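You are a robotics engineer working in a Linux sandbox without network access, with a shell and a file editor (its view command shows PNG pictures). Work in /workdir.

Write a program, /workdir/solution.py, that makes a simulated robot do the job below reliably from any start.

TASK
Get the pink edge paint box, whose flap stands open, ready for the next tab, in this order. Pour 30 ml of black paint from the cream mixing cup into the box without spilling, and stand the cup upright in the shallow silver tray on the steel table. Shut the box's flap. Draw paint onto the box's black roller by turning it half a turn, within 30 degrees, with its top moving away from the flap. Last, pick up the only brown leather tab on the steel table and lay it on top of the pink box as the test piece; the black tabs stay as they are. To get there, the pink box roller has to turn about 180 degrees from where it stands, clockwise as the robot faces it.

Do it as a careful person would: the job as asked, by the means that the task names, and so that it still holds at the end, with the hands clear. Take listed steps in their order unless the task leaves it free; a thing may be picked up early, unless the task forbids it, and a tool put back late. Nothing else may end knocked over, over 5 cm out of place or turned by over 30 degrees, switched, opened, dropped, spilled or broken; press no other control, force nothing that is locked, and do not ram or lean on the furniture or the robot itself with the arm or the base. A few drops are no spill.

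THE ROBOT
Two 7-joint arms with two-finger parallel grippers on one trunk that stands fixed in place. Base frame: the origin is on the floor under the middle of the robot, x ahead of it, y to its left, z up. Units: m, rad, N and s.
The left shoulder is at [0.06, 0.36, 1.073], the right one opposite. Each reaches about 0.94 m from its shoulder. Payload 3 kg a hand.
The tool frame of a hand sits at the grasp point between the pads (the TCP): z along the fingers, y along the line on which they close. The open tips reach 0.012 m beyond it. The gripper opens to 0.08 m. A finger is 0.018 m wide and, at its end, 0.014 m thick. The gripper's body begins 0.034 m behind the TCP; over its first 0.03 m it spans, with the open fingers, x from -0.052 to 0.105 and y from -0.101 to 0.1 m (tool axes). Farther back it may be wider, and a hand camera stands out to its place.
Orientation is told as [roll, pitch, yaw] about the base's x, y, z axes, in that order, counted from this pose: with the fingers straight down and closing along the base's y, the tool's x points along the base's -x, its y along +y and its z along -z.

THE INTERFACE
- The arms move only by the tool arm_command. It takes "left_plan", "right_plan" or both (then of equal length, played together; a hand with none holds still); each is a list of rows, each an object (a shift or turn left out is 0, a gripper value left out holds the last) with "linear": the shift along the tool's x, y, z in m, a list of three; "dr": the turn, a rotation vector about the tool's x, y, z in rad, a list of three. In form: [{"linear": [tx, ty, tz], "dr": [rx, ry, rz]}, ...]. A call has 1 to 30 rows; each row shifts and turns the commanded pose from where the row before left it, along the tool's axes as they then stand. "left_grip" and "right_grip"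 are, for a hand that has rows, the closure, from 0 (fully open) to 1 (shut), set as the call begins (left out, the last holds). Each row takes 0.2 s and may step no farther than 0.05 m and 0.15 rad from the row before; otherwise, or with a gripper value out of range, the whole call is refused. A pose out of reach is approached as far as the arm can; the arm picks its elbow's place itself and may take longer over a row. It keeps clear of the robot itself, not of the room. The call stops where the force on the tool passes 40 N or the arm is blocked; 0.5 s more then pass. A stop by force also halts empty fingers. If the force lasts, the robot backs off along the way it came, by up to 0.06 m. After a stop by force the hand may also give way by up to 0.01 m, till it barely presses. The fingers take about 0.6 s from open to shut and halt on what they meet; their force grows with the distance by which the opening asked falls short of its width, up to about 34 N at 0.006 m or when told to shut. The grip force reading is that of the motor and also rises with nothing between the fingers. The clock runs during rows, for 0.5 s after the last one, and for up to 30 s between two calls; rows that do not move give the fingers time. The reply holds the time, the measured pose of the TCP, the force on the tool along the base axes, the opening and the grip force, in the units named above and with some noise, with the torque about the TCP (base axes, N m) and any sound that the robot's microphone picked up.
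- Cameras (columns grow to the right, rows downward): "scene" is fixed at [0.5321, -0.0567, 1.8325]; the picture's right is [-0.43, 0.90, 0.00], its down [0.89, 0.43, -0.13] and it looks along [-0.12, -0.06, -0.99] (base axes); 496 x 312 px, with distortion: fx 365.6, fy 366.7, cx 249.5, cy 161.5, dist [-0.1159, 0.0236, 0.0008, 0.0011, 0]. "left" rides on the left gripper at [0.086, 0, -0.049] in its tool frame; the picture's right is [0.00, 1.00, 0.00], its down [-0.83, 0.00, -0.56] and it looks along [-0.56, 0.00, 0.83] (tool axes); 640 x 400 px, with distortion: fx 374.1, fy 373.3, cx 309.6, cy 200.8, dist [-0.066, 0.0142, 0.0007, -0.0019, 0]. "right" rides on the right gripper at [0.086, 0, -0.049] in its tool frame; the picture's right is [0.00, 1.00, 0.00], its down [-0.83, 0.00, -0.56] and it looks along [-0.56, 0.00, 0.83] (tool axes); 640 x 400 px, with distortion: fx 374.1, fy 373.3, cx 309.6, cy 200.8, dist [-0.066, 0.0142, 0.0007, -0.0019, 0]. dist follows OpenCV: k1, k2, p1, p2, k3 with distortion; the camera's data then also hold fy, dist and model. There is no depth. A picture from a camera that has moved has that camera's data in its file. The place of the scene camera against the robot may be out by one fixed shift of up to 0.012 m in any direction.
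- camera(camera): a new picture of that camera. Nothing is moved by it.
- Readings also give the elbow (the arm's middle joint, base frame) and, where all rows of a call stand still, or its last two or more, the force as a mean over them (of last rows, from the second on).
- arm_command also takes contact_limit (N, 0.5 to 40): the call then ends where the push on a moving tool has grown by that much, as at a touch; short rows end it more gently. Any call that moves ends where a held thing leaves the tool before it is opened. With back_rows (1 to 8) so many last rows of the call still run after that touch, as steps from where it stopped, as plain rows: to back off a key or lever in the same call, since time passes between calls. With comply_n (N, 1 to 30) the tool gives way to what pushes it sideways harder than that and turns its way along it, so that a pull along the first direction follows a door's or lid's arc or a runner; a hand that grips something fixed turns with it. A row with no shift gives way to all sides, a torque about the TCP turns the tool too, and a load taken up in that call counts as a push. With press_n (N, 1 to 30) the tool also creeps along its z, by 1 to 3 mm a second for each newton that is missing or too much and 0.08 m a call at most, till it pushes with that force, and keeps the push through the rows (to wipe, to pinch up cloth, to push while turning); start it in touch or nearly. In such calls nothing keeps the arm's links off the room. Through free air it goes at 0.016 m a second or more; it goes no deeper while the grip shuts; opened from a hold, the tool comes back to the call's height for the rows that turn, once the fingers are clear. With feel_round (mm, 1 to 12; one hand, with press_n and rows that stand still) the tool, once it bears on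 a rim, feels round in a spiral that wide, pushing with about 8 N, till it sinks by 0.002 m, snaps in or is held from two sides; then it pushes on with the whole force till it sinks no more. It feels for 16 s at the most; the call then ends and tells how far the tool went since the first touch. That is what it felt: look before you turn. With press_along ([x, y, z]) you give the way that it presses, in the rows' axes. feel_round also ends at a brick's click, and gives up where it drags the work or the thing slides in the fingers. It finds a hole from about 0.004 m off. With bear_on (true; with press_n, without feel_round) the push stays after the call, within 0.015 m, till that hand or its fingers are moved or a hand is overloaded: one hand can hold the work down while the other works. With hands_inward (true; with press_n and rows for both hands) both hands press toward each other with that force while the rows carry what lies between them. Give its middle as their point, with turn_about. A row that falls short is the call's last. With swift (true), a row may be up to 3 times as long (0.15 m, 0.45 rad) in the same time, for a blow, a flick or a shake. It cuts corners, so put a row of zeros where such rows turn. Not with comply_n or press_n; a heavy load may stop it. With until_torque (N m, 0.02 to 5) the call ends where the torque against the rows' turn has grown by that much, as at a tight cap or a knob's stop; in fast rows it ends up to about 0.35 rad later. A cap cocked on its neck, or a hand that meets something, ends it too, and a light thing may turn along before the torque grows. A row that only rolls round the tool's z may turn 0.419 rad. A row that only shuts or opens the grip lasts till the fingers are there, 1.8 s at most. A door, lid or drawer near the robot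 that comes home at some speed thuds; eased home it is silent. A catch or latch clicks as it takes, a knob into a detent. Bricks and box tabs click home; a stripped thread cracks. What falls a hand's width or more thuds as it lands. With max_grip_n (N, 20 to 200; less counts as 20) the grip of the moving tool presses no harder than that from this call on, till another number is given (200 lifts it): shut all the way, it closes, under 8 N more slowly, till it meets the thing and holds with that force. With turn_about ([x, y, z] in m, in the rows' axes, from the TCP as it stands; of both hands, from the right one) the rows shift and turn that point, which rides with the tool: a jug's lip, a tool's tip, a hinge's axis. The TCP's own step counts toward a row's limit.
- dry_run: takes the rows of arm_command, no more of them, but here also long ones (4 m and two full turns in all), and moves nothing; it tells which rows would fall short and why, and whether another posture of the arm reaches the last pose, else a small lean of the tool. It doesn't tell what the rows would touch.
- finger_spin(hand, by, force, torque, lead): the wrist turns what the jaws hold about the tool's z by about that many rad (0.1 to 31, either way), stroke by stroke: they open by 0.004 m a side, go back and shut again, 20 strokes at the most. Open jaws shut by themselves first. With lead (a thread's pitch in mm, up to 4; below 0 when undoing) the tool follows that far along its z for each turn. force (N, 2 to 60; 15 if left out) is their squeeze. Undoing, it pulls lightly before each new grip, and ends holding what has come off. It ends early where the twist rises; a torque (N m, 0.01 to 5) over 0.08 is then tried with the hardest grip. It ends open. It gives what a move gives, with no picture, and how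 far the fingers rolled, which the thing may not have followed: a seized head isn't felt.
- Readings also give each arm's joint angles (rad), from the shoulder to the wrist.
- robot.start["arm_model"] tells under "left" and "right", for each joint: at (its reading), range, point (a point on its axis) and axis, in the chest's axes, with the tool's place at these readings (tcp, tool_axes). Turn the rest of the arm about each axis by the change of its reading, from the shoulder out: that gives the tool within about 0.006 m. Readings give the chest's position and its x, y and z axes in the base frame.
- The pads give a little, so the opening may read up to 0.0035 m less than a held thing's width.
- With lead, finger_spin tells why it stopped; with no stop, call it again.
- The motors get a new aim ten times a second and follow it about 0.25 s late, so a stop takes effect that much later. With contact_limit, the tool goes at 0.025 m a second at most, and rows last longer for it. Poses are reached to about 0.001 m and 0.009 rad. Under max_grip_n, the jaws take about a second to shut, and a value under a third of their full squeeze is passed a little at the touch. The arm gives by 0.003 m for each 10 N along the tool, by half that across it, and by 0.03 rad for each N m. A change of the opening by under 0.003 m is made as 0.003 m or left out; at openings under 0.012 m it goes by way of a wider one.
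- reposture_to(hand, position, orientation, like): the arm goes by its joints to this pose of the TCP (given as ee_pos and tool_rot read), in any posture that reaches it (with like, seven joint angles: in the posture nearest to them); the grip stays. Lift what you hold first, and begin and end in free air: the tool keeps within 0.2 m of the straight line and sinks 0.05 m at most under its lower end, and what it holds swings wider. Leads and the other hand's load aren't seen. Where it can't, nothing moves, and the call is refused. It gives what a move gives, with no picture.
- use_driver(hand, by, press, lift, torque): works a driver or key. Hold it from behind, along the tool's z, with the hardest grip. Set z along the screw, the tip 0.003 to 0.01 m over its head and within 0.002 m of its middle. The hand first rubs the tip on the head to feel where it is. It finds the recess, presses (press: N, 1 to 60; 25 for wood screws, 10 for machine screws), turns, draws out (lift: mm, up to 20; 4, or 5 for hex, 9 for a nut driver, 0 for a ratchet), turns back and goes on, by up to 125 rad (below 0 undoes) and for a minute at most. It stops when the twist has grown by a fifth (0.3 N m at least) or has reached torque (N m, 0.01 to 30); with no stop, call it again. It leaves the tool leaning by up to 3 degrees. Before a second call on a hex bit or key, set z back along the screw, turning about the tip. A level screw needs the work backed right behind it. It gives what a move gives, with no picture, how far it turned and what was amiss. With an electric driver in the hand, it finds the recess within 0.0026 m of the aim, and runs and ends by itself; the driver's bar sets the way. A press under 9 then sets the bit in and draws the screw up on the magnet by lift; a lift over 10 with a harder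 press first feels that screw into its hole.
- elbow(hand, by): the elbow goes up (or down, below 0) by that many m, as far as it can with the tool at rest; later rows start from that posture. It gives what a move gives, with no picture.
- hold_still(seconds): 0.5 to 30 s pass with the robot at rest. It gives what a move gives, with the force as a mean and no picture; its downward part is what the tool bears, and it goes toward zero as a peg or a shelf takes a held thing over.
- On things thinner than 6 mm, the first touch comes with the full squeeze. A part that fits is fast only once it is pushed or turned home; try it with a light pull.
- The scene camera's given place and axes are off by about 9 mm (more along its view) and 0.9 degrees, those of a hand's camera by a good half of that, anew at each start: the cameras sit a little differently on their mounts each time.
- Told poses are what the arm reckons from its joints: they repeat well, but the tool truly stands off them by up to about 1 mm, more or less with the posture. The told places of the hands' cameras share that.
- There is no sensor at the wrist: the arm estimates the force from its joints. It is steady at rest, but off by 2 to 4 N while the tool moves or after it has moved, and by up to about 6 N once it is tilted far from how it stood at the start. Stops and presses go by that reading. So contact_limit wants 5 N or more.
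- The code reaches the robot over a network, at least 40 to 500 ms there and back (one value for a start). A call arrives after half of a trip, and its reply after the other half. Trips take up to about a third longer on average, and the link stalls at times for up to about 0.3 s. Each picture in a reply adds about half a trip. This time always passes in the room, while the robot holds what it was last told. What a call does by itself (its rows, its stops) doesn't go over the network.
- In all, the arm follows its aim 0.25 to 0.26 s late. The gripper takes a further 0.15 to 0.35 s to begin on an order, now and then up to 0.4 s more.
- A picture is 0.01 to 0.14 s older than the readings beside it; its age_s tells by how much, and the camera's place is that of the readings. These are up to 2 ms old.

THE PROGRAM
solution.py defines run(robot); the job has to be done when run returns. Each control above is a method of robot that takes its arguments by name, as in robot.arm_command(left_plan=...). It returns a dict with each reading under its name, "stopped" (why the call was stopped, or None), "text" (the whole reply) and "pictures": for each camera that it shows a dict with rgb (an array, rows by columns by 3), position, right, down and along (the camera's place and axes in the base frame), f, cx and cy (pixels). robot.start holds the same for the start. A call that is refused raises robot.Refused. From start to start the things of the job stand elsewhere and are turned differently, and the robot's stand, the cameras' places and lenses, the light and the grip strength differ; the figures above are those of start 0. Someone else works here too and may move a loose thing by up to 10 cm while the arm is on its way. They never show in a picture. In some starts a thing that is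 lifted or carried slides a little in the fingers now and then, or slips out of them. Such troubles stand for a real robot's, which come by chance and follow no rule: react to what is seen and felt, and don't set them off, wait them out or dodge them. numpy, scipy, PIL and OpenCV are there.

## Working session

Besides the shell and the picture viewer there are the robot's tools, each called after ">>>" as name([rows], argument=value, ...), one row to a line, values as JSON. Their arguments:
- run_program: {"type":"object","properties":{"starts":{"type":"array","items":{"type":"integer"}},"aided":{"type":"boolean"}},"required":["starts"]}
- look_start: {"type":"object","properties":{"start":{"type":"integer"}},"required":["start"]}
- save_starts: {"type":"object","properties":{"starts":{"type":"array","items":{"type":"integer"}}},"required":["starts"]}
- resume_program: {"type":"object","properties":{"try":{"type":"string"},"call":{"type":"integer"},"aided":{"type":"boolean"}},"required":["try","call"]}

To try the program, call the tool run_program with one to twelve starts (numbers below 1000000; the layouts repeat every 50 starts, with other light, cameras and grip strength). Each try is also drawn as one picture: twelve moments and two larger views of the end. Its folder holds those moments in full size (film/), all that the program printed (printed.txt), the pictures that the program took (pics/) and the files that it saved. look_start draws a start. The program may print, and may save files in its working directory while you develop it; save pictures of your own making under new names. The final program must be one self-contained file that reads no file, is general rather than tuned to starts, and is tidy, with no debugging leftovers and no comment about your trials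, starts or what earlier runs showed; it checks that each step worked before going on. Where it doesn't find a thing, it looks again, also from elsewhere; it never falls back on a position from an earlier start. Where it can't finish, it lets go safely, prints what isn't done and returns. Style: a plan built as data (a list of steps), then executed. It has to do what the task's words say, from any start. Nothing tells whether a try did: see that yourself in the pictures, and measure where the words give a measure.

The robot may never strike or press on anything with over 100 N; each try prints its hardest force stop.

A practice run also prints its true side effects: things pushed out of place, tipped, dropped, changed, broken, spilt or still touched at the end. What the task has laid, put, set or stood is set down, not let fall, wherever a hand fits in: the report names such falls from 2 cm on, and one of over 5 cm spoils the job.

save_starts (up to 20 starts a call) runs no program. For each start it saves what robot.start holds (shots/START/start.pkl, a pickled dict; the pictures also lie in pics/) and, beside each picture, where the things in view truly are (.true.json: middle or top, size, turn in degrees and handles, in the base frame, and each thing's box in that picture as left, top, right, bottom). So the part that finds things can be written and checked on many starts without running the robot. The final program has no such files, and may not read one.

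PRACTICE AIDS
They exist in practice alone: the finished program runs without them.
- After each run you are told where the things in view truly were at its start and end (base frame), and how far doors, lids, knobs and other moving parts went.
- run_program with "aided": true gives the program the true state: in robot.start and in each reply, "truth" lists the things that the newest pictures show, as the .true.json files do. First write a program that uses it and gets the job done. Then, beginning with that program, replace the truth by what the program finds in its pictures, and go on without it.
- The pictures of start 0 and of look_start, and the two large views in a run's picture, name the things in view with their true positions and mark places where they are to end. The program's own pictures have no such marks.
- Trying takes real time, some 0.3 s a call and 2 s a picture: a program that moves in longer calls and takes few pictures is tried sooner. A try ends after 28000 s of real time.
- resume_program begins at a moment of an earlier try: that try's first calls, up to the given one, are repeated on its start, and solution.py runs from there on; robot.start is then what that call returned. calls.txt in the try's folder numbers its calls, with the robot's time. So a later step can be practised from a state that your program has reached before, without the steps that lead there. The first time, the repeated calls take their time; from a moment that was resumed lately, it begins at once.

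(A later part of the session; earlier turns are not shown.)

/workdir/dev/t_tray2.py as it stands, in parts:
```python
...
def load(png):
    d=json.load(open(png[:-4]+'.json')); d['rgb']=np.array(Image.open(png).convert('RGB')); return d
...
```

>>> run_program(starts=[605,608,611,612,615,617,619,620,621,623])

```text
start 605: the program ran to its end; ended at 228 s after 127 calls; force stops 0; side effects: none; picture: runs/070_start605/film.png
truly, at the start (base frame, m): mixing cup middle [0.59, -0.18, 0.795], turned -90.0 degrees; edge paint box middle [0.41, -0.144, 0.788], turned -95.0 degrees; drying tray middle [0.75, -0.195, 0.758], turned 0.0 degrees; pink paint box flap middle [0.41, -0.145, 0.838], turned to 115.0 degrees (shut 0.0, open 115.0); pink box roller middle [0.408, -0.174, 0.794], turned to 0.0 degrees (shut 0.0, open 360.0); leather tab middle [0.363, 0.271, 0.751], turned 87.0 degrees; leather tab middle [0.569, 0.092, 0.758], turned 1.0 degrees; leather tab middle [0.595, 0.08, 0.758], turned -39.0 degrees; leather tab middle [0.622, 0.09, 0.758], turned -68.0 degrees; leather tab middle [0.611, 0.09, 0.756], turned 33.0 degrees; leather tab middle [0.566, 0.082, 0.756], turned -33.0 degrees; leather tab middle [0.559, 0.073, 0.757], turned 5.0 degrees; leather tab middle [0.576, 0.097, 0.753], turned 3.0 degrees; leather tab middle [0.611, 0.06, 0.757], turned 51.0 degrees; leather tab middle [0.566, 0.076, 0.754], turned 3.0 degrees; leather tab middle [0.612, 0.094, 0.752], turned 7.0 degrees
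truly, at the end (base frame, m): mixing cup middle [0.729, -0.208, 0.797], turned -80.0 degrees; edge paint box middle [0.41, -0.144, 0.788], turned -94.0 degrees; drying tray middle [0.75, -0.195, 0.758], turned 0.0 degrees; pink paint box flap middle [0.413, -0.102, 0.807], turned to -0.0 degrees (shut 0.0, open 115.0); pink box roller middle [0.408, -0.174, 0.794], turned to 179.8 degrees (shut 0.0, open 360.0); leather tab middle [0.412, -0.118, 0.809], turned -4.0 degrees; wiping rag middle [0.486, 0.193, 0.76], its own corners [[0.407, 0.237, 0.759], [0.412, 0.141, 0.762], [0.56, 0.12, 0.757], [0.552, 0.213, 0.76]], 39% lying open; leather tab middle [0.549, 0.126, 0.751], turned -45.0 degrees; leather tab middle [0.489, 0.078, 0.751], turned -40.0 degrees; leather tab middle [0.569, 0.092, 0.758], turned 1.0 degrees
truly, parts that move: pink paint box flap turns from 0 (shut) to 115 (open) degrees: 115 at the start, -0 to 115 on the way, -0 at the end; pink box roller turns from 0 (shut) to 360 (open) degrees: 0 at the start, 0 to 180.3 on the way, 179.8 at the end
Poured 28.9 ml.
Turned the roller by 176 degrees.
Done.

start 608: the program ran to its end; ended at 207 s after 139 calls; force stops 0; side effects: none; picture: runs/070_start608/film.png
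truly, at the start (base frame, m): mixing cup middle [0.49, -0.28, 0.795], turned -90.0 degrees; edge paint box middle [0.31, -0.244, 0.788], turned -95.0 degrees; drying tray middle [0.884, -0.273, 0.758], turned -164.0 degrees; pink paint box flap middle [0.31, -0.245, 0.838], turned to 115.0 degrees (shut 0.0, open 115.0); pink box roller middle [0.308, -0.274, 0.794], turned to 0.0 degrees (shut 0.0, open 360.0); leather tab middle [0.334, 0.183, 0.751], turned -29.0 degrees; leather tab middle [0.522, -0.01, 0.758], turned -68.0 degrees; leather tab middle [0.495, -0.02, 0.758], turned -39.0 degrees; leather tab middle [0.548, -0.024, 0.756], turned 18.0 degrees; leather tab middle [0.511, -0.04, 0.757], turned 51.0 degrees; leather tab middle [0.511, -0.01, 0.756], turned 33.0 degrees; leather tab middle [0.534, -0.036, 0.755], turned -13.0 degrees; leather tab middle [0.577, -0.065, 0.762], turned 18.0 degrees; leather tab middle [0.544, -0.002, 0.754], turned 14.0 degrees; leather tab middle [0.561, -0.049, 0.757], turned -78.0 degrees; leather tab middle [0.531, -0.016, 0.753], turned -17.0 degrees
truly, at the end (base frame, m): mixing cup middle [0.861, -0.271, 0.797], turned -80.0 degrees; edge paint box middle [0.31, -0.244, 0.788], turned -94.0 degrees; drying tray middle [0.884, -0.273, 0.758], turned -164.0 degrees; pink paint box flap middle [0.313, -0.202, 0.807], turned to -0.0 degrees (shut 0.0, open 115.0); pink box roller middle [0.308, -0.274, 0.794], turned to 182.5 degrees (shut 0.0, open 360.0); leather tab middle [0.313, -0.216, 0.809], turned -4.0 degrees; wiping rag middle [0.386, 0.093, 0.76], its own corners [[0.307, 0.137, 0.759], [0.312, 0.041, 0.762], [0.46, 0.019, 0.757], [0.452, 0.113, 0.76]], 39% lying open
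truly, parts that move: pink paint box flap turns from 0 (shut) to 115 (open) degrees: 115 at the start, -0 to 115 on the way, -0 at the end; pink box roller turns from 0 (shut) to 360 (open) degrees: 0 at the start, 0 to 185.9 on the way, 182.5 at the end
Poured 29.3 ml.
Turned the roller by 178 degrees.
Done.

start 611: the program ran to its end; ended at 249 s after 141 calls; force stops 0; side effects: none; picture: runs/070_start611/film.png
truly, at the start (base frame, m): mixing cup middle [0.662, -0.192, 0.795], turned 45.0 degrees; edge paint box middle [0.41, -0.144, 0.788], turned -95.0 degrees; drying tray middle [0.922, -0.169, 0.758], turned -94.0 degrees; pink paint box flap middle [0.41, -0.145, 0.838], turned to 115.0 degrees (shut 0.0, open 115.0); pink box roller middle [0.408, -0.174, 0.794], turned to 0.0 degrees (shut 0.0, open 360.0); leather tab middle [0.523, 0.289, 0.751], turned -74.0 degrees; round bamboo stand middle [0.424, -0.149, 0.759], turned -90.0 degrees; leather tab middle [0.534, -0.114, 0.753], turned -30.0 degrees; leather tab middle [0.51, -0.094, 0.761], turned 11.0 degrees; leather tab middle [0.523, -0.096, 0.759], turned -12.0 degrees; leather tab middle [0.52, -0.103, 0.753], turned 18.0 degrees; leather tab middle [0.543, -0.097, 0.754], turned -25.0 degrees; leather tab middle [0.536, -0.097, 0.751], turned -16.0 degrees; leather tab middle [0.518, -0.085, 0.757], turned -88.0 degrees; leather tab middle [0.494, -0.086, 0.755], turned -35.0 degrees; leather tab middle [0.525, -0.086, 0.755], turned -127.0 degrees
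truly, at the end (base frame, m): mixing cup middle [0.91, -0.192, 0.797], turned 54.0 degrees; edge paint box middle [0.41, -0.144, 0.788], turned -95.0 degrees; drying tray middle [0.922, -0.169, 0.758], turned -94.0 degrees; pink paint box flap middle [0.414, -0.102, 0.807], turned to -0.0 degrees (shut 0.0, open 115.0); pink box roller middle [0.408, -0.174, 0.794], turned to 178.3 degrees (shut 0.0, open 360.0); leather tab middle [0.412, -0.119, 0.809], turned 176.0 degrees; wiping rag middle [0.486, 0.193, 0.76], its own corners [[0.407, 0.237, 0.759], [0.412, 0.141, 0.762], [0.56, 0.12, 0.757], [0.552, 0.213, 0.76]], 39% lying open; leather tab middle [0.549, 0.125, 0.751], turned -45.0 degrees; leather tab middle [0.489, 0.077, 0.751], turned -40.0 degrees; leather tab middle [0.569, 0.092, 0.758], turned 1.0 degrees
truly, parts that move: pink paint box flap turns from 0 (shut) to 115 (open) degrees: 115 at the start, -0 to 115 on the way, -0 at the end; pink box roller turns from 0 (shut) to 360 (open) degrees: 0 at the start, 0 to 179 on the way, 178.3 at the end
Poured 28.9 ml.
Turned the roller by 173 degrees.
Done.

start 612: the program ran to its end; ended at 323 s after 180 calls; force stops 0; side effects: none; picture: runs/070_start612/film.png
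truly, at the start (base frame, m): mixing cup middle [0.569, -0.201, 0.795], turned -71.0 degrees; edge paint box middle [0.41, -0.144, 0.788], turned -95.0 degrees; drying tray middle [0.75, -0.195, 0.758], turned 0.0 degrees; pink paint box flap middle [0.41, -0.145, 0.838], turned to 115.0 degrees (shut 0.0, open 115.0); pink box roller middle [0.408, -0.174, 0.794], turned to 0.0 degrees (shut 0.0, open 360.0); leather tab middle [0.378, 0.255, 0.751], turned 136.0 degrees; leather tab middle [0.569, 0.092, 0.758], turned 1.0 degrees; leather tab middle [0.566, 0.082, 0.756], turned -33.0 degrees; leather tab middle [0.559, 0.073, 0.757], turned 5.0 degrees; wiping rag middle [0.486, 0.193, 0.76], its own corners [[0.407, 0.237, 0.759], [0.412, 0.141, 0.762], [0.56, 0.12, 0.757], [0.552, 0.213, 0.76]], 39% lying open; leather tab middle [0.549, 0.126, 0.751], turned -45.0 degrees; leather tab middle [0.595, 0.08, 0.758], turned -39.0 degrees; leather tab middle [0.532, 0.08, 0.754], turned 33.0 degrees; leather tab middle [0.576, 0.096, 0.753], turned 3.0 degrees; leather tab middle [0.566, 0.076, 0.754], turned 3.0 degrees; leather tab middle [0.558, 0.051, 0.758], turned -36.0 degrees
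truly, at the end (base frame, m): mixing cup middle [0.73, -0.213, 0.797], turned -53.0 degrees; edge paint box middle [0.411, -0.144, 0.788], turned -95.0 degrees; drying tray middle [0.75, -0.195, 0.758], turned 0.0 degrees; pink paint box flap middle [0.414, -0.103, 0.807], turned to -0.0 degrees (shut 0.0, open 115.0); leather tab middle [0.414, -0.118, 0.809], turned 176.0 degrees; wiping rag middle [0.485, 0.192, 0.76], its own corners [[0.405, 0.236, 0.759], [0.412, 0.139, 0.761], [0.56, 0.121, 0.757], [0.552, 0.213, 0.759]], 40% lying open; leather tab middle [0.549, 0.124, 0.751], turned -45.0 degrees
truly, parts that move: pink paint box flap turns from 0 (shut) to 115 (open) degrees: 115 at the start, -0 to 115 on the way, -0 at the end; pink box roller turns from 0 (shut) to 360 (open) degrees: 0 at the start, 0 to 189.4 on the way, 188.4 at the end
Poured 31.3 ml.
Turned the roller by 175 degrees.
Done.

start 615: the program ran to its end; ended at 515 s after 397 calls; force stops 4, the hardest at 40 N; side effects: none; picture: runs/070_start615/film.png
truly, at the start (base frame, m): mixing cup middle [0.579, -0.182, 0.795], turned 172.0 degrees; edge paint box middle [0.41, -0.144, 0.788], turned -95.0 degrees; drying tray middle [0.75, -0.195, 0.758], turned 0.0 degrees; pink paint box flap middle [0.41, -0.145, 0.838], turned to 115.0 degrees (shut 0.0, open 115.0); pink box roller middle [0.408, -0.174, 0.794], turned to 0.0 degrees (shut 0.0, open 360.0); leather tab middle [0.364, 0.213, 0.751], turned -152.0 degrees; leather tab middle [0.569, 0.092, 0.758], turned 1.0 degrees; leather tab middle [0.559, 0.073, 0.757], turned 5.0 degrees; leather tab middle [0.566, 0.082, 0.756], turned -33.0 degrees; leather tab middle [0.532, 0.08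, 0.754], turned 33.0 degrees; leather tab middle [0.595, 0.08, 0.758], turned -39.0 degrees; leather tab middle [0.549, 0.126, 0.751], turned -45.0 degrees; leather tab middle [0.558, 0.051, 0.758], turned -36.0 degrees; leather tab middle [0.566, 0.076, 0.754], turned 3.0 degrees; leather tab middle [0.576, 0.097, 0.753], turned 3.0 degrees; leather tab middle [0.564, 0.055, 0.757], turned 11.0 degrees
truly, at the end (base frame, m): mixing cup middle [0.726, -0.208, 0.797], turned -179.0 degrees; edge paint box middle [0.411, -0.144, 0.788], turned -95.0 degrees; drying tray middle [0.75, -0.195, 0.758], turned 0.0 degrees; pink paint box flap middle [0.414, -0.102, 0.807], turned to -0.0 degrees (shut 0.0, open 115.0); pink box roller middle [0.408, -0.174, 0.794], turned to 177.0 degrees (shut 0.0, open 360.0); leather tab middle [0.414, -0.118, 0.809], turned 176.0 degrees; wiping rag middle [0.486, 0.193, 0.76], its own corners [[0.407, 0.237, 0.759], [0.412, 0.141, 0.762], [0.559, 0.119, 0.757], [0.552, 0.213, 0.76]], 39% lying open; leather tab middle [0.549, 0.125, 0.751], turned -45.0 degrees; leather tab middle [0.489, 0.078, 0.751], turned -40.0 degrees; leather tab middle [0.569, 0.092, 0.758], turned 1.0 degrees
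truly, parts that move: pink paint box flap turns from 0 (shut) to 115 (open) degrees: 115 at the start, -0 to 115 on the way, -0 at the end; pink box roller turns from 0 (shut) to 360 (open) degrees: 0 at the start, 0 to 177.8 on the way, 177 at the end
Poured 29.3 ml.
Turned the roller by 171 degrees.
Done.

start 617: the program ran to its end; ended at 232 s after 127 calls; force stops 0; side effects: none; picture: runs/070_start617/film.png
truly, at the start (base frame, m): mixing cup middle [0.6, -0.203, 0.795], turned 68.0 degrees; edge paint box middle [0.41, -0.144, 0.788], turned -95.0 degrees; drying tray middle [0.75, -0.195, 0.758], turned 0.0 degrees; pink paint box flap middle [0.41, -0.145, 0.838], turned to 115.0 degrees (shut 0.0, open 115.0); pink box roller middle [0.408, -0.174, 0.794], turned to 0.0 degrees (shut 0.0, open 360.0); leather tab middle [0.516, 0.306, 0.751], turned 119.0 degrees; leather tab middle [0.396, 0.064, 0.751], turned -66.0 degrees; leather tab middle [0.42, 0.053, 0.751], turned -68.0 degrees; leather tab middle [0.374, 0.057, 0.751], turned -88.0 degrees; leather tab middle [0.471, -0.025, 0.76], turned -30.0 degrees; leather tab middle [0.491, 0.006, 0.758], turned 54.0 degrees; leather tab middle [0.489, 0.078, 0.751], turned -40.0 degrees; leather tab middle [0.497, 0.064, 0.753], turned -79.0 degrees; leather tab middle [0.39, -0.018, 0.751], turned -58.0 degrees; leather tab middle [0.476, -0.002, 0.754], turned 37.0 degrees; leather tab middle [0.512, 0.008, 0.761], turned -64.0 degrees
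truly, at the end (base frame, m): mixing cup middle [0.723, -0.21, 0.797], turned 77.0 degrees; edge paint box middle [0.411, -0.144, 0.788], turned -95.0 degrees; drying tray middle [0.75, -0.195, 0.758], turned 0.0 degrees; pink paint box flap middle [0.414, -0.103, 0.807], turned to -0.0 degrees (shut 0.0, open 115.0); pink box roller middle [0.408, -0.174, 0.794], turned to 175.2 degrees (shut 0.0, open 360.0); leather tab middle [0.412, -0.117, 0.809], turned -3.0 degrees; wiping rag middle [0.486, 0.193, 0.76], its own corners [[0.407, 0.237, 0.759], [0.412, 0.141, 0.762], [0.56, 0.12, 0.757], [0.552, 0.213, 0.76]], 39% lying open; leather tab middle [0.549, 0.126, 0.751], turned -45.0 degrees; leather tab middle [0.489, 0.078, 0.751], turned -40.0 degrees; leather tab middle [0.569, 0.092, 0.758], turned 1.0 degrees
truly, parts that move: pink paint box flap turns from 0 (shut) to 115 (open) degrees: 115 at the start, -0 to 115 on the way, -0 at the end; pink box roller turns from 0 (shut) to 360 (open) degrees: 0 at the start, 0 to 176 on the way, 175.2 at the end
Poured 29.0 ml.
Turned the roller by 172 degrees.
Done.

start 619: the program ran to its end; ended at 201 s after 132 calls; force stops 0; side effects: none; picture: runs/070_start619/film.png
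truly, at the start (base frame, m): mixing cup middle [0.59, -0.13, 0.795], turned -90.0 degrees; edge paint box middle [0.41, -0.094, 0.788], turned -95.0 degrees; drying tray middle [0.75, -0.145, 0.758], turned 0.0 degrees; pink paint box flap middle [0.41, -0.095, 0.838], turned to 115.0 degrees (shut 0.0, open 115.0); pink box roller middle [0.408, -0.124, 0.794], turned to 0.0 degrees (shut 0.0, open 360.0); leather tab middle [0.449, 0.442, 0.751], turned 175.0 degrees; round bamboo stand middle [0.424, -0.099, 0.759], turned -90.0 degrees; wiping rag middle [0.486, 0.243, 0.76], its own corners [[0.407, 0.287, 0.759], [0.412, 0.191, 0.762], [0.56, 0.17, 0.757], [0.552, 0.263, 0.76]], 39% lying open; leather tab middle [0.569, 0.142, 0.758], turned 1.0 degrees; leather tab middle [0.622, 0.14, 0.758], turned -68.0 degrees; leather tab middle [0.549, 0.176, 0.751], turned -45.0 degrees; leather tab middle [0.534, -0.064, 0.753], turned -30.0 degrees; leather tab middle [0.595, 0.13, 0.758], turned -39.0 degrees; leather tab middle [0.612, 0.14, 0.756], turned 33.0 degrees; leather tab middle [0.576, 0.146, 0.753], turned 3.0 degrees; leather tab middle [0.566, 0.132, 0.756], turned -33.0 degrees
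truly, at the end (base frame, m): mixing cup middle [0.731, -0.16, 0.797], turned -80.0 degrees; edge paint box middle [0.411, -0.094, 0.788], turned -95.0 degrees; drying tray middle [0.75, -0.145, 0.758], turned 0.0 degrees; pink paint box flap middle [0.414, -0.053, 0.807], turned to -0.0 degrees (shut 0.0, open 115.0); pink box roller middle [0.408, -0.124, 0.794], turned to 177.4 degrees (shut 0.0, open 360.0); leather tab middle [0.414, -0.068, 0.809], turned 177.0 degrees; wiping rag middle [0.486, 0.243, 0.76], its own corners [[0.407, 0.287, 0.759], [0.412, 0.191, 0.762], [0.56, 0.17, 0.757], [0.552, 0.263, 0.76]], 39% lying open; leather tab middle [0.549, 0.176, 0.751], turned -45.0 degrees; leather tab middle [0.489, 0.127, 0.751], turned -40.0 degrees; leather tab middle [0.569, 0.142, 0.758], turned 1.0 degrees; leather tab middle [0.532, 0.13, 0.754], turned 33.0 degrees; leather tab middle [0.52, 0.125, 0.752], turned 75.0 degrees; leather tab middle [0.497, 0.114, 0.753], turned -79.0 degrees; leather tab middle [0.566, 0.132, 0.756], turned -33.0 degrees; leather tab middle [0.397, 0.114, 0.751], turned -66.0 degrees; leather tab middle [0.559, 0.123, 0.757], turned 5.0 degrees
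truly, parts that move: pink paint box flap turns from 0 (shut) to 115 (open) degrees: 115 at the start, -0 to 115 on the way, -0 at the end; pink box roller turns from 0 (shut) to 360 (open) degrees: 0 at the start, 0 to 178.7 on the way, 177.4 at the end
Poured 29.1 ml.
Turned the roller by 175 degrees.
Done.

start 620: the program ran to its end; ended at 310 s after 192 calls; force stops 0; side effects: none; picture: runs/070_start620/film.png
truly, at the start (base frame, m): mixing cup middle [0.54, -0.23, 0.795], turned -90.0 degrees; edge paint box middle [0.36, -0.194, 0.788], turned -95.0 degrees; drying tray middle [0.888, -0.231, 0.758], turned 175.0 degrees; pink paint box flap middle [0.36, -0.195, 0.838], turned to 115.0 degrees (shut 0.0, open 115.0); pink box roller middle [0.358, -0.224, 0.794], turned to 0.0 degrees (shut 0.0, open 360.0); leather tab middle [0.478, 0.238, 0.751], turned -120.0 degrees; round bamboo stand middle [0.374, -0.198, 0.759], turned -90.0 degrees; leather tab middle [0.484, -0.164, 0.753], turned -30.0 degrees; leather tab middle [0.46, -0.144, 0.761], turned 11.0 degrees; leather tab middle [0.473, -0.146, 0.759], turned -12.0 degrees; leather tab middle [0.47, -0.153, 0.753], turned 18.0 degrees; leather tab middle [0.447, 0.014, 0.753], turned -79.0 degrees; leather tab middle [0.478, -0.017, 0.761], turned 74.0 degrees; leather tab middle [0.439, 0.028, 0.751], turned -40.0 degrees; leather tab middle [0.444, -0.136, 0.755], turned -35.0 degrees; leather tab middle [0.462, -0.042, 0.761], turned -64.0 degrees
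truly, at the end (base frame, m): mixing cup middle [0.861, -0.242, 0.797], turned -80.0 degrees; edge paint box middle [0.36, -0.194, 0.788], turned -95.0 degrees; drying tray middle [0.888, -0.231, 0.758], turned 175.0 degrees; pink paint box flap middle [0.364, -0.152, 0.807], turned to -0.0 degrees (shut 0.0, open 115.0); pink box roller middle [0.358, -0.224, 0.794], turned to 179.3 degrees (shut 0.0, open 360.0); leather tab middle [0.363, -0.169, 0.809], turned 175.0 degrees; wiping rag middle [0.436, 0.143, 0.76], its own corners [[0.357, 0.187, 0.759], [0.362, 0.091, 0.762], [0.51, 0.07, 0.757], [0.502, 0.163, 0.759]], 39% lying open
truly, parts that move: pink paint box flap turns from 0 (shut) to 115 (open) degrees: 115 at the start, -0 to 115 on the way, -0 at the end; pink box roller turns from 0 (shut) to 360 (open) degrees: 0 at the start, -1.6 to 183.9 on the way, 179.3 at the end
Poured 29.7 ml.
Turned the roller by 181 degrees.
Done.

start 621: the program ran to its end; ended at 249 s after 168 calls; force stops 0; side effects: none; picture: runs/070_start621/film.png
truly, at the start (base frame, m): mixing cup middle [0.612, -0.133, 0.795], turned 84.0 degrees; edge paint box middle [0.46, -0.094, 0.788], turned -95.0 degrees; drying tray middle [0.8, -0.145, 0.758], turned 0.0 degrees; pink paint box flap middle [0.46, -0.095, 0.838], turned to 115.0 degrees (shut 0.0, open 115.0); pink box roller middle [0.458, -0.124, 0.794], turned to 0.0 degrees (shut 0.0, open 360.0); leather tab middle [0.482, 0.322, 0.751], turned 33.0 degrees; leather tab middle [0.645, 0.13, 0.758], turned -39.0 degrees; leather tab middle [0.619, 0.142, 0.758], turned 1.0 degrees; leather tab middle [0.672, 0.14, 0.758], turned -68.0 degrees; leather tab middle [0.661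, 0.14, 0.756], turned 33.0 degrees; leather tab middle [0.616, 0.132, 0.756], turned -33.0 degrees; leather tab middle [0.609, 0.123, 0.757], turned 5.0 degrees; leather tab middle [0.661, 0.11, 0.757], turned 51.0 degrees; leather tab middle [0.626, 0.147, 0.753], turned 3.0 degrees; leather tab middle [0.616, 0.126, 0.754], turned 3.0 degrees; leather tab middle [0.662, 0.144, 0.752], turned 7.0 degrees
truly, at the end (base frame, m): mixing cup middle [0.779, -0.163, 0.797], turned 96.0 degrees; edge paint box middle [0.461, -0.094, 0.788], turned -95.0 degrees; drying tray middle [0.8, -0.145, 0.758], turned 0.0 degrees; pink paint box flap middle [0.464, -0.053, 0.807], turned to -0.0 degrees (shut 0.0, open 115.0); pink box roller middle [0.458, -0.124, 0.794], turned to 182.0 degrees (shut 0.0, open 360.0); leather tab middle [0.464, -0.068, 0.809], turned -5.0 degrees; wiping rag middle [0.535, 0.243, 0.76], its own corners [[0.458, 0.288, 0.76], [0.461, 0.191, 0.761], [0.61, 0.171, 0.757], [0.602, 0.263, 0.759]], 40% lying open; leather tab middle [0.599, 0.175, 0.751], turned -44.0 degrees; leather tab middle [0.446, 0.114, 0.751], turned -66.0 degrees; leather tab middle [0.539, 0.128, 0.751], turned -40.0 degrees; leather tab middle [0.424, 0.107, 0.751], turned -88.0 degrees; leather tab middle [0.47, 0.103, 0.751], turned -68.0 degrees; leather tab middle [0.547, 0.114, 0.753], turned -79.0 degrees; leather tab middle [0.582, 0.13, 0.754], turned 33.0 degrees; leather tab middle [0.57, 0.125, 0.752], turned 75.0 degrees; leather tab middle [0.619, 0.142, 0.758], turned 1.0 degrees
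truly, parts that move: pink paint box flap turns from 0 (shut) to 115 (open) degrees: 115 at the start, -0 to 115 on the way, -0 at the end; pink box roller turns from 0 (shut) to 360 (open) degrees: 0 at the start, 0 to 182.3 on the way, 182 at the end
Poured 30.7 ml.
Turned the roller by 176 degrees.
Done.

start 623: the program ran to its end; ended at 393 s after 248 calls; force stops 0; side effects: brown tab was dropped, not set down; leather tab was let fall 6 cm into its place; picture: runs/070_start623/film.png
truly, at the start (base frame, m): mixing cup middle [0.513, -0.232, 0.795], turned -82.0 degrees; edge paint box middle [0.36, -0.194, 0.788], turned -95.0 degrees; drying tray middle [0.888, -0.219, 0.758], turned -10.0 degrees; pink paint box flap middle [0.36, -0.195, 0.838], turned to 115.0 degrees (shut 0.0, open 115.0); pink box roller middle [0.358, -0.224, 0.794], turned to 0.0 degrees (shut 0.0, open 360.0); leather tab middle [0.456, 0.251, 0.751], turned -37.0 degrees; round bamboo stand middle [0.374, -0.198, 0.759], turned -90.0 degrees; leather tab middle [0.484, -0.164, 0.753], turned -30.0 degrees; leather tab middle [0.46, -0.144, 0.761], turned 11.0 degrees; leather tab middle [0.473, -0.146, 0.759], turned -12.0 degrees; leather tab middle [0.47, -0.153, 0.753], turned 18.0 degrees; leather tab middle [0.444, -0.136, 0.755], turned -35.0 degrees; leather tab middle [0.493, -0.147, 0.754], turned -25.0 degrees; leather tab middle [0.572, 0.04, 0.758], turned -68.0 degrees; leather tab middle [0.486, -0.147, 0.751], turned -16.0 degrees; leather tab middle [0.545, 0.03, 0.758], turned -39.0 degrees
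truly, at the end (base frame, m): mixing cup middle [0.858, -0.227, 0.797], turned -74.0 degrees; edge paint box middle [0.361, -0.194, 0.788], turned -95.0 degrees; drying tray middle [0.888, -0.219, 0.758], turned -9.0 degrees; pink paint box flap middle [0.364, -0.152, 0.807], turned to -0.0 degrees (shut 0.0, open 115.0); pink box roller middle [0.358, -0.224, 0.794], turned to 184.8 degrees (shut 0.0, open 360.0); leather tab middle [0.449, -0.114, 0.76], turned -137.0 degrees; wiping rag middle [0.436, 0.143, 0.76], its own corners [[0.357, 0.187, 0.759], [0.362, 0.091, 0.762], [0.51, 0.07, 0.757], [0.502, 0.163, 0.76]], 39% lying open; round bamboo stand middle [0.375, -0.199, 0.759], turned -90.0 degrees
truly, parts that move: pink paint box flap turns from 0 (shut) to 115 (open) degrees: 115 at the start, -0 to 115 on the way, -0 at the end; pink box roller turns from 0 (shut) to 360 (open) degrees: 0 at the start, 0 to 185.7 on the way, 184.8 at the end
Poured 29.7 ml.
Turned the roller by 171 degrees.
Trying to lay the brown tab on the box: the left hand did not get there (stopped in row 12 (left hand): the held thing left the tool; the commanded pose is now the measured one).
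Trying to lay the brown tab on the box: the fingers find no room round the tab.
Trying to lay the brown tab on the box: the fingers find no room round the tab.
Trying to lay the brown tab on the box: the fingers find no room round the tab.
Trying to lay the brown tab on the box: the fingers find no room round the tab.
Not done: lay the brown tab on the box.
```

```bash
cd /workdir && python - <<'E'
from PIL import Image, ImageDraw
import glob,json
fs=sorted(glob.glob('runs/070_start623/pics/*_left.png'))
info=[(f[-12:-9],json.load(open(f[:-3]+'json'))['position']) for f in fs]
print([(n,round(p[1],2),round(p[2],3)) for n,p in info][10:])
low=[i for i,(n,p) in enumerate(info) if p[2]<0.84 and p[1]>0.1]
k=low[-1]; sel=fs[k-3:k+3]
W=Image.new('RGB',(480*3,300*2))
for i,f in enumerate(sel):
    im=Image.open(f).resize((480,300)); ImageDraw.Draw(im).text((5,5),f[-12:-9],fill='yellow'); W.paste(im,(480*(i%3),300*(i//3)))
W.save('/tmp/m623.png'); print(len(low))
E
```

```text
[('119', -0.19, 0.969), ('121', 0.17, 1.152), ('124', 0.29, 0.946), ('130', 0.32, 0.812), ('133', 0.32, 0.823), ('137', 0.32, 0.812), ('141', 0.32, 0.823), ('145', 0.32, 0.812), ('148', 0.32, 0.823), ('153', 0.32, 0.812), ('156', 0.32, 0.823), ('163', 0.29, 0.946), ('168', 0.32, 0.812), ('172', 0.32, 0.823), ('176', 0.32, 0.812), ('183', 0.29, 0.947), ('188', 0.31, 0.812), ('191', 0.31, 0.823), ('196', 0.31, 0.812), ('199', 0.31, 0.823), ('203', 0.31, 0.813), ('206', 0.31, 0.823), ('211', 0.31, 0.813), ('214', 0.31, 0.823), ('219', 0.29, 0.947), ('223', 0.25, 1.151), ('225', 0.17, 1.152), ('227', -0.12, 0.946), ('229', -0.11, 0.946), ('231', -0.11, 0.931), ('233', -0.11, 0.956), ('236', -0.11, 0.956), ('238', -0.11, 0.942), ('240', 0.17, 1.152), ('242', -0.12, 0.946), ('244', -0.11, 0.946), ('246', -0.11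, 0.931), ('248', -0.11, 0.956), ('250', -0.11, 0.956), ('253', -0.11, 0.942), ('255', 0.17, 1.152), ('257', -0.12, 0.946), ('259', -0.11, 0.946), ('261', -0.11, 0.931), ('263', -0.11, 0.957), ('265', -0.11, 0.955), ('267', -0.11, 0.942), ('270', 0.17, 1.152), ('272', -0.12, 0.946), ('274', -0.11, 0.946), ('276', -0.12, 0.932), ('278', -0.11, 0.956), ('280', -0.11, 0.956), ('282', -0.11, 0.942)]
19
```

View /tmp/m623.png

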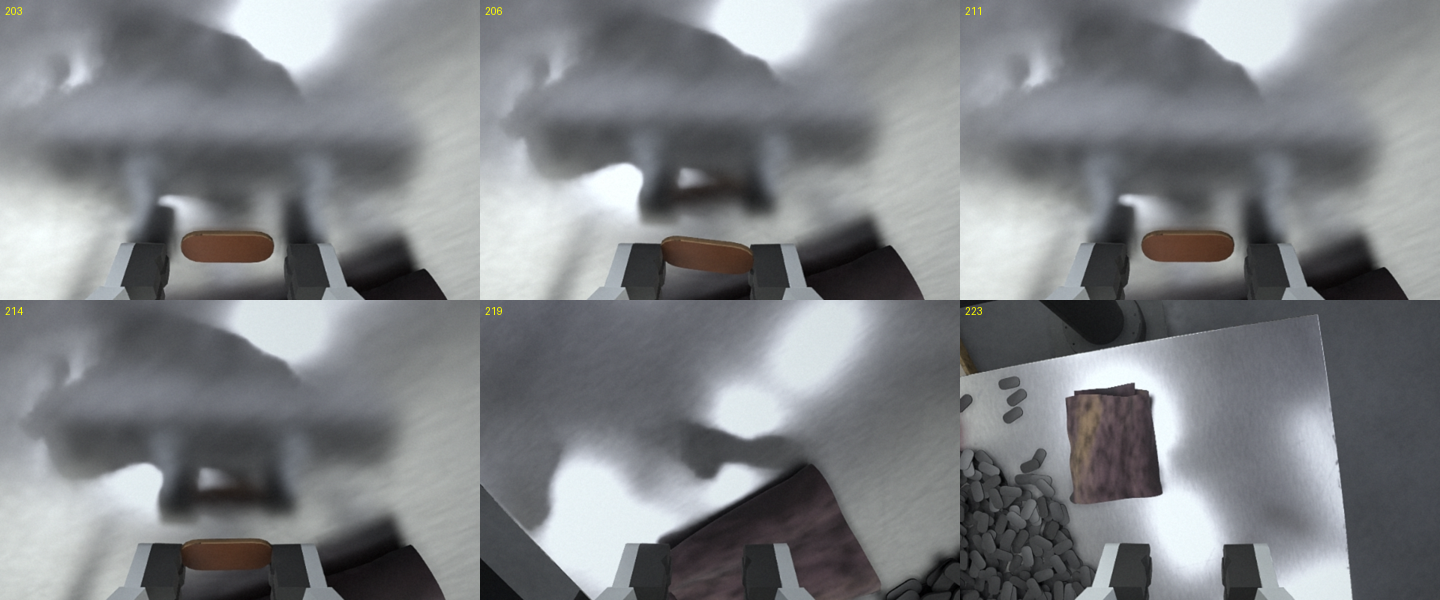

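```bash
cd /workdir && cmp solution.py runs/070_start605/solution.py && cmp solution.py runs/068_start604/solution.py && echo "solution.py is the file that was tried" && grep -c -E "DBG|truth|LOG\(" solution.py; python -c "
from PIL import Image, ImageDraw
import glob
ds=[d for d in sorted(glob.glob('runs/068_start*')+glob.glob('runs/070_start*')) if d[-3:] not in ('613','623')]
W=Image.new('RGB',(256*5,160*4))
for i,d in enumerate(ds):
    f=sorted(glob.glob(d+'/pics/*_left.png'))[-1]
    im=Image.open(f).resize((256,160)); ImageDraw.Draw(im).text((5,5),d[-3:],fill='yellow'); W.paste(im,(256*(i%5),160*(i//5)))
W.save('/tmp/ends070.png'); print(len(ds))"; cat runs/068_start*/printed.txt runs/070_start*/printed.txt | grep Poured | sort | sed -n '1p;$p'
```

```text
solution.py is the file that was tried
0
20
Poured 28.9 ml.
Poured 31.3 ml.
```

View /tmp/ends070.png

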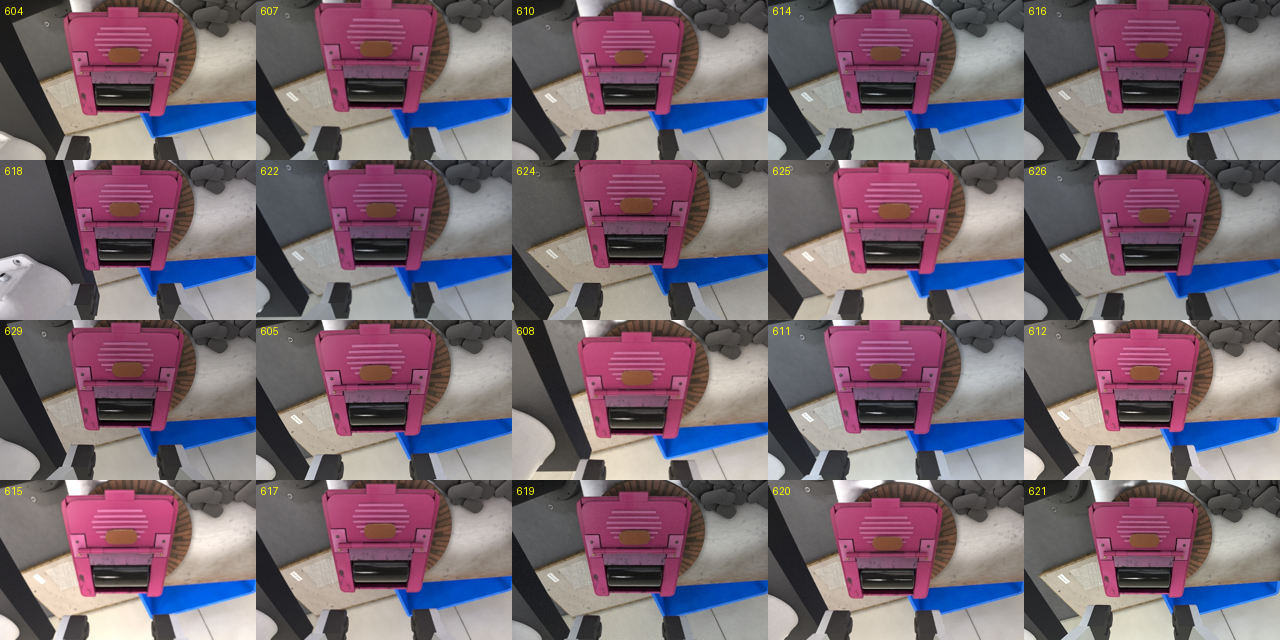

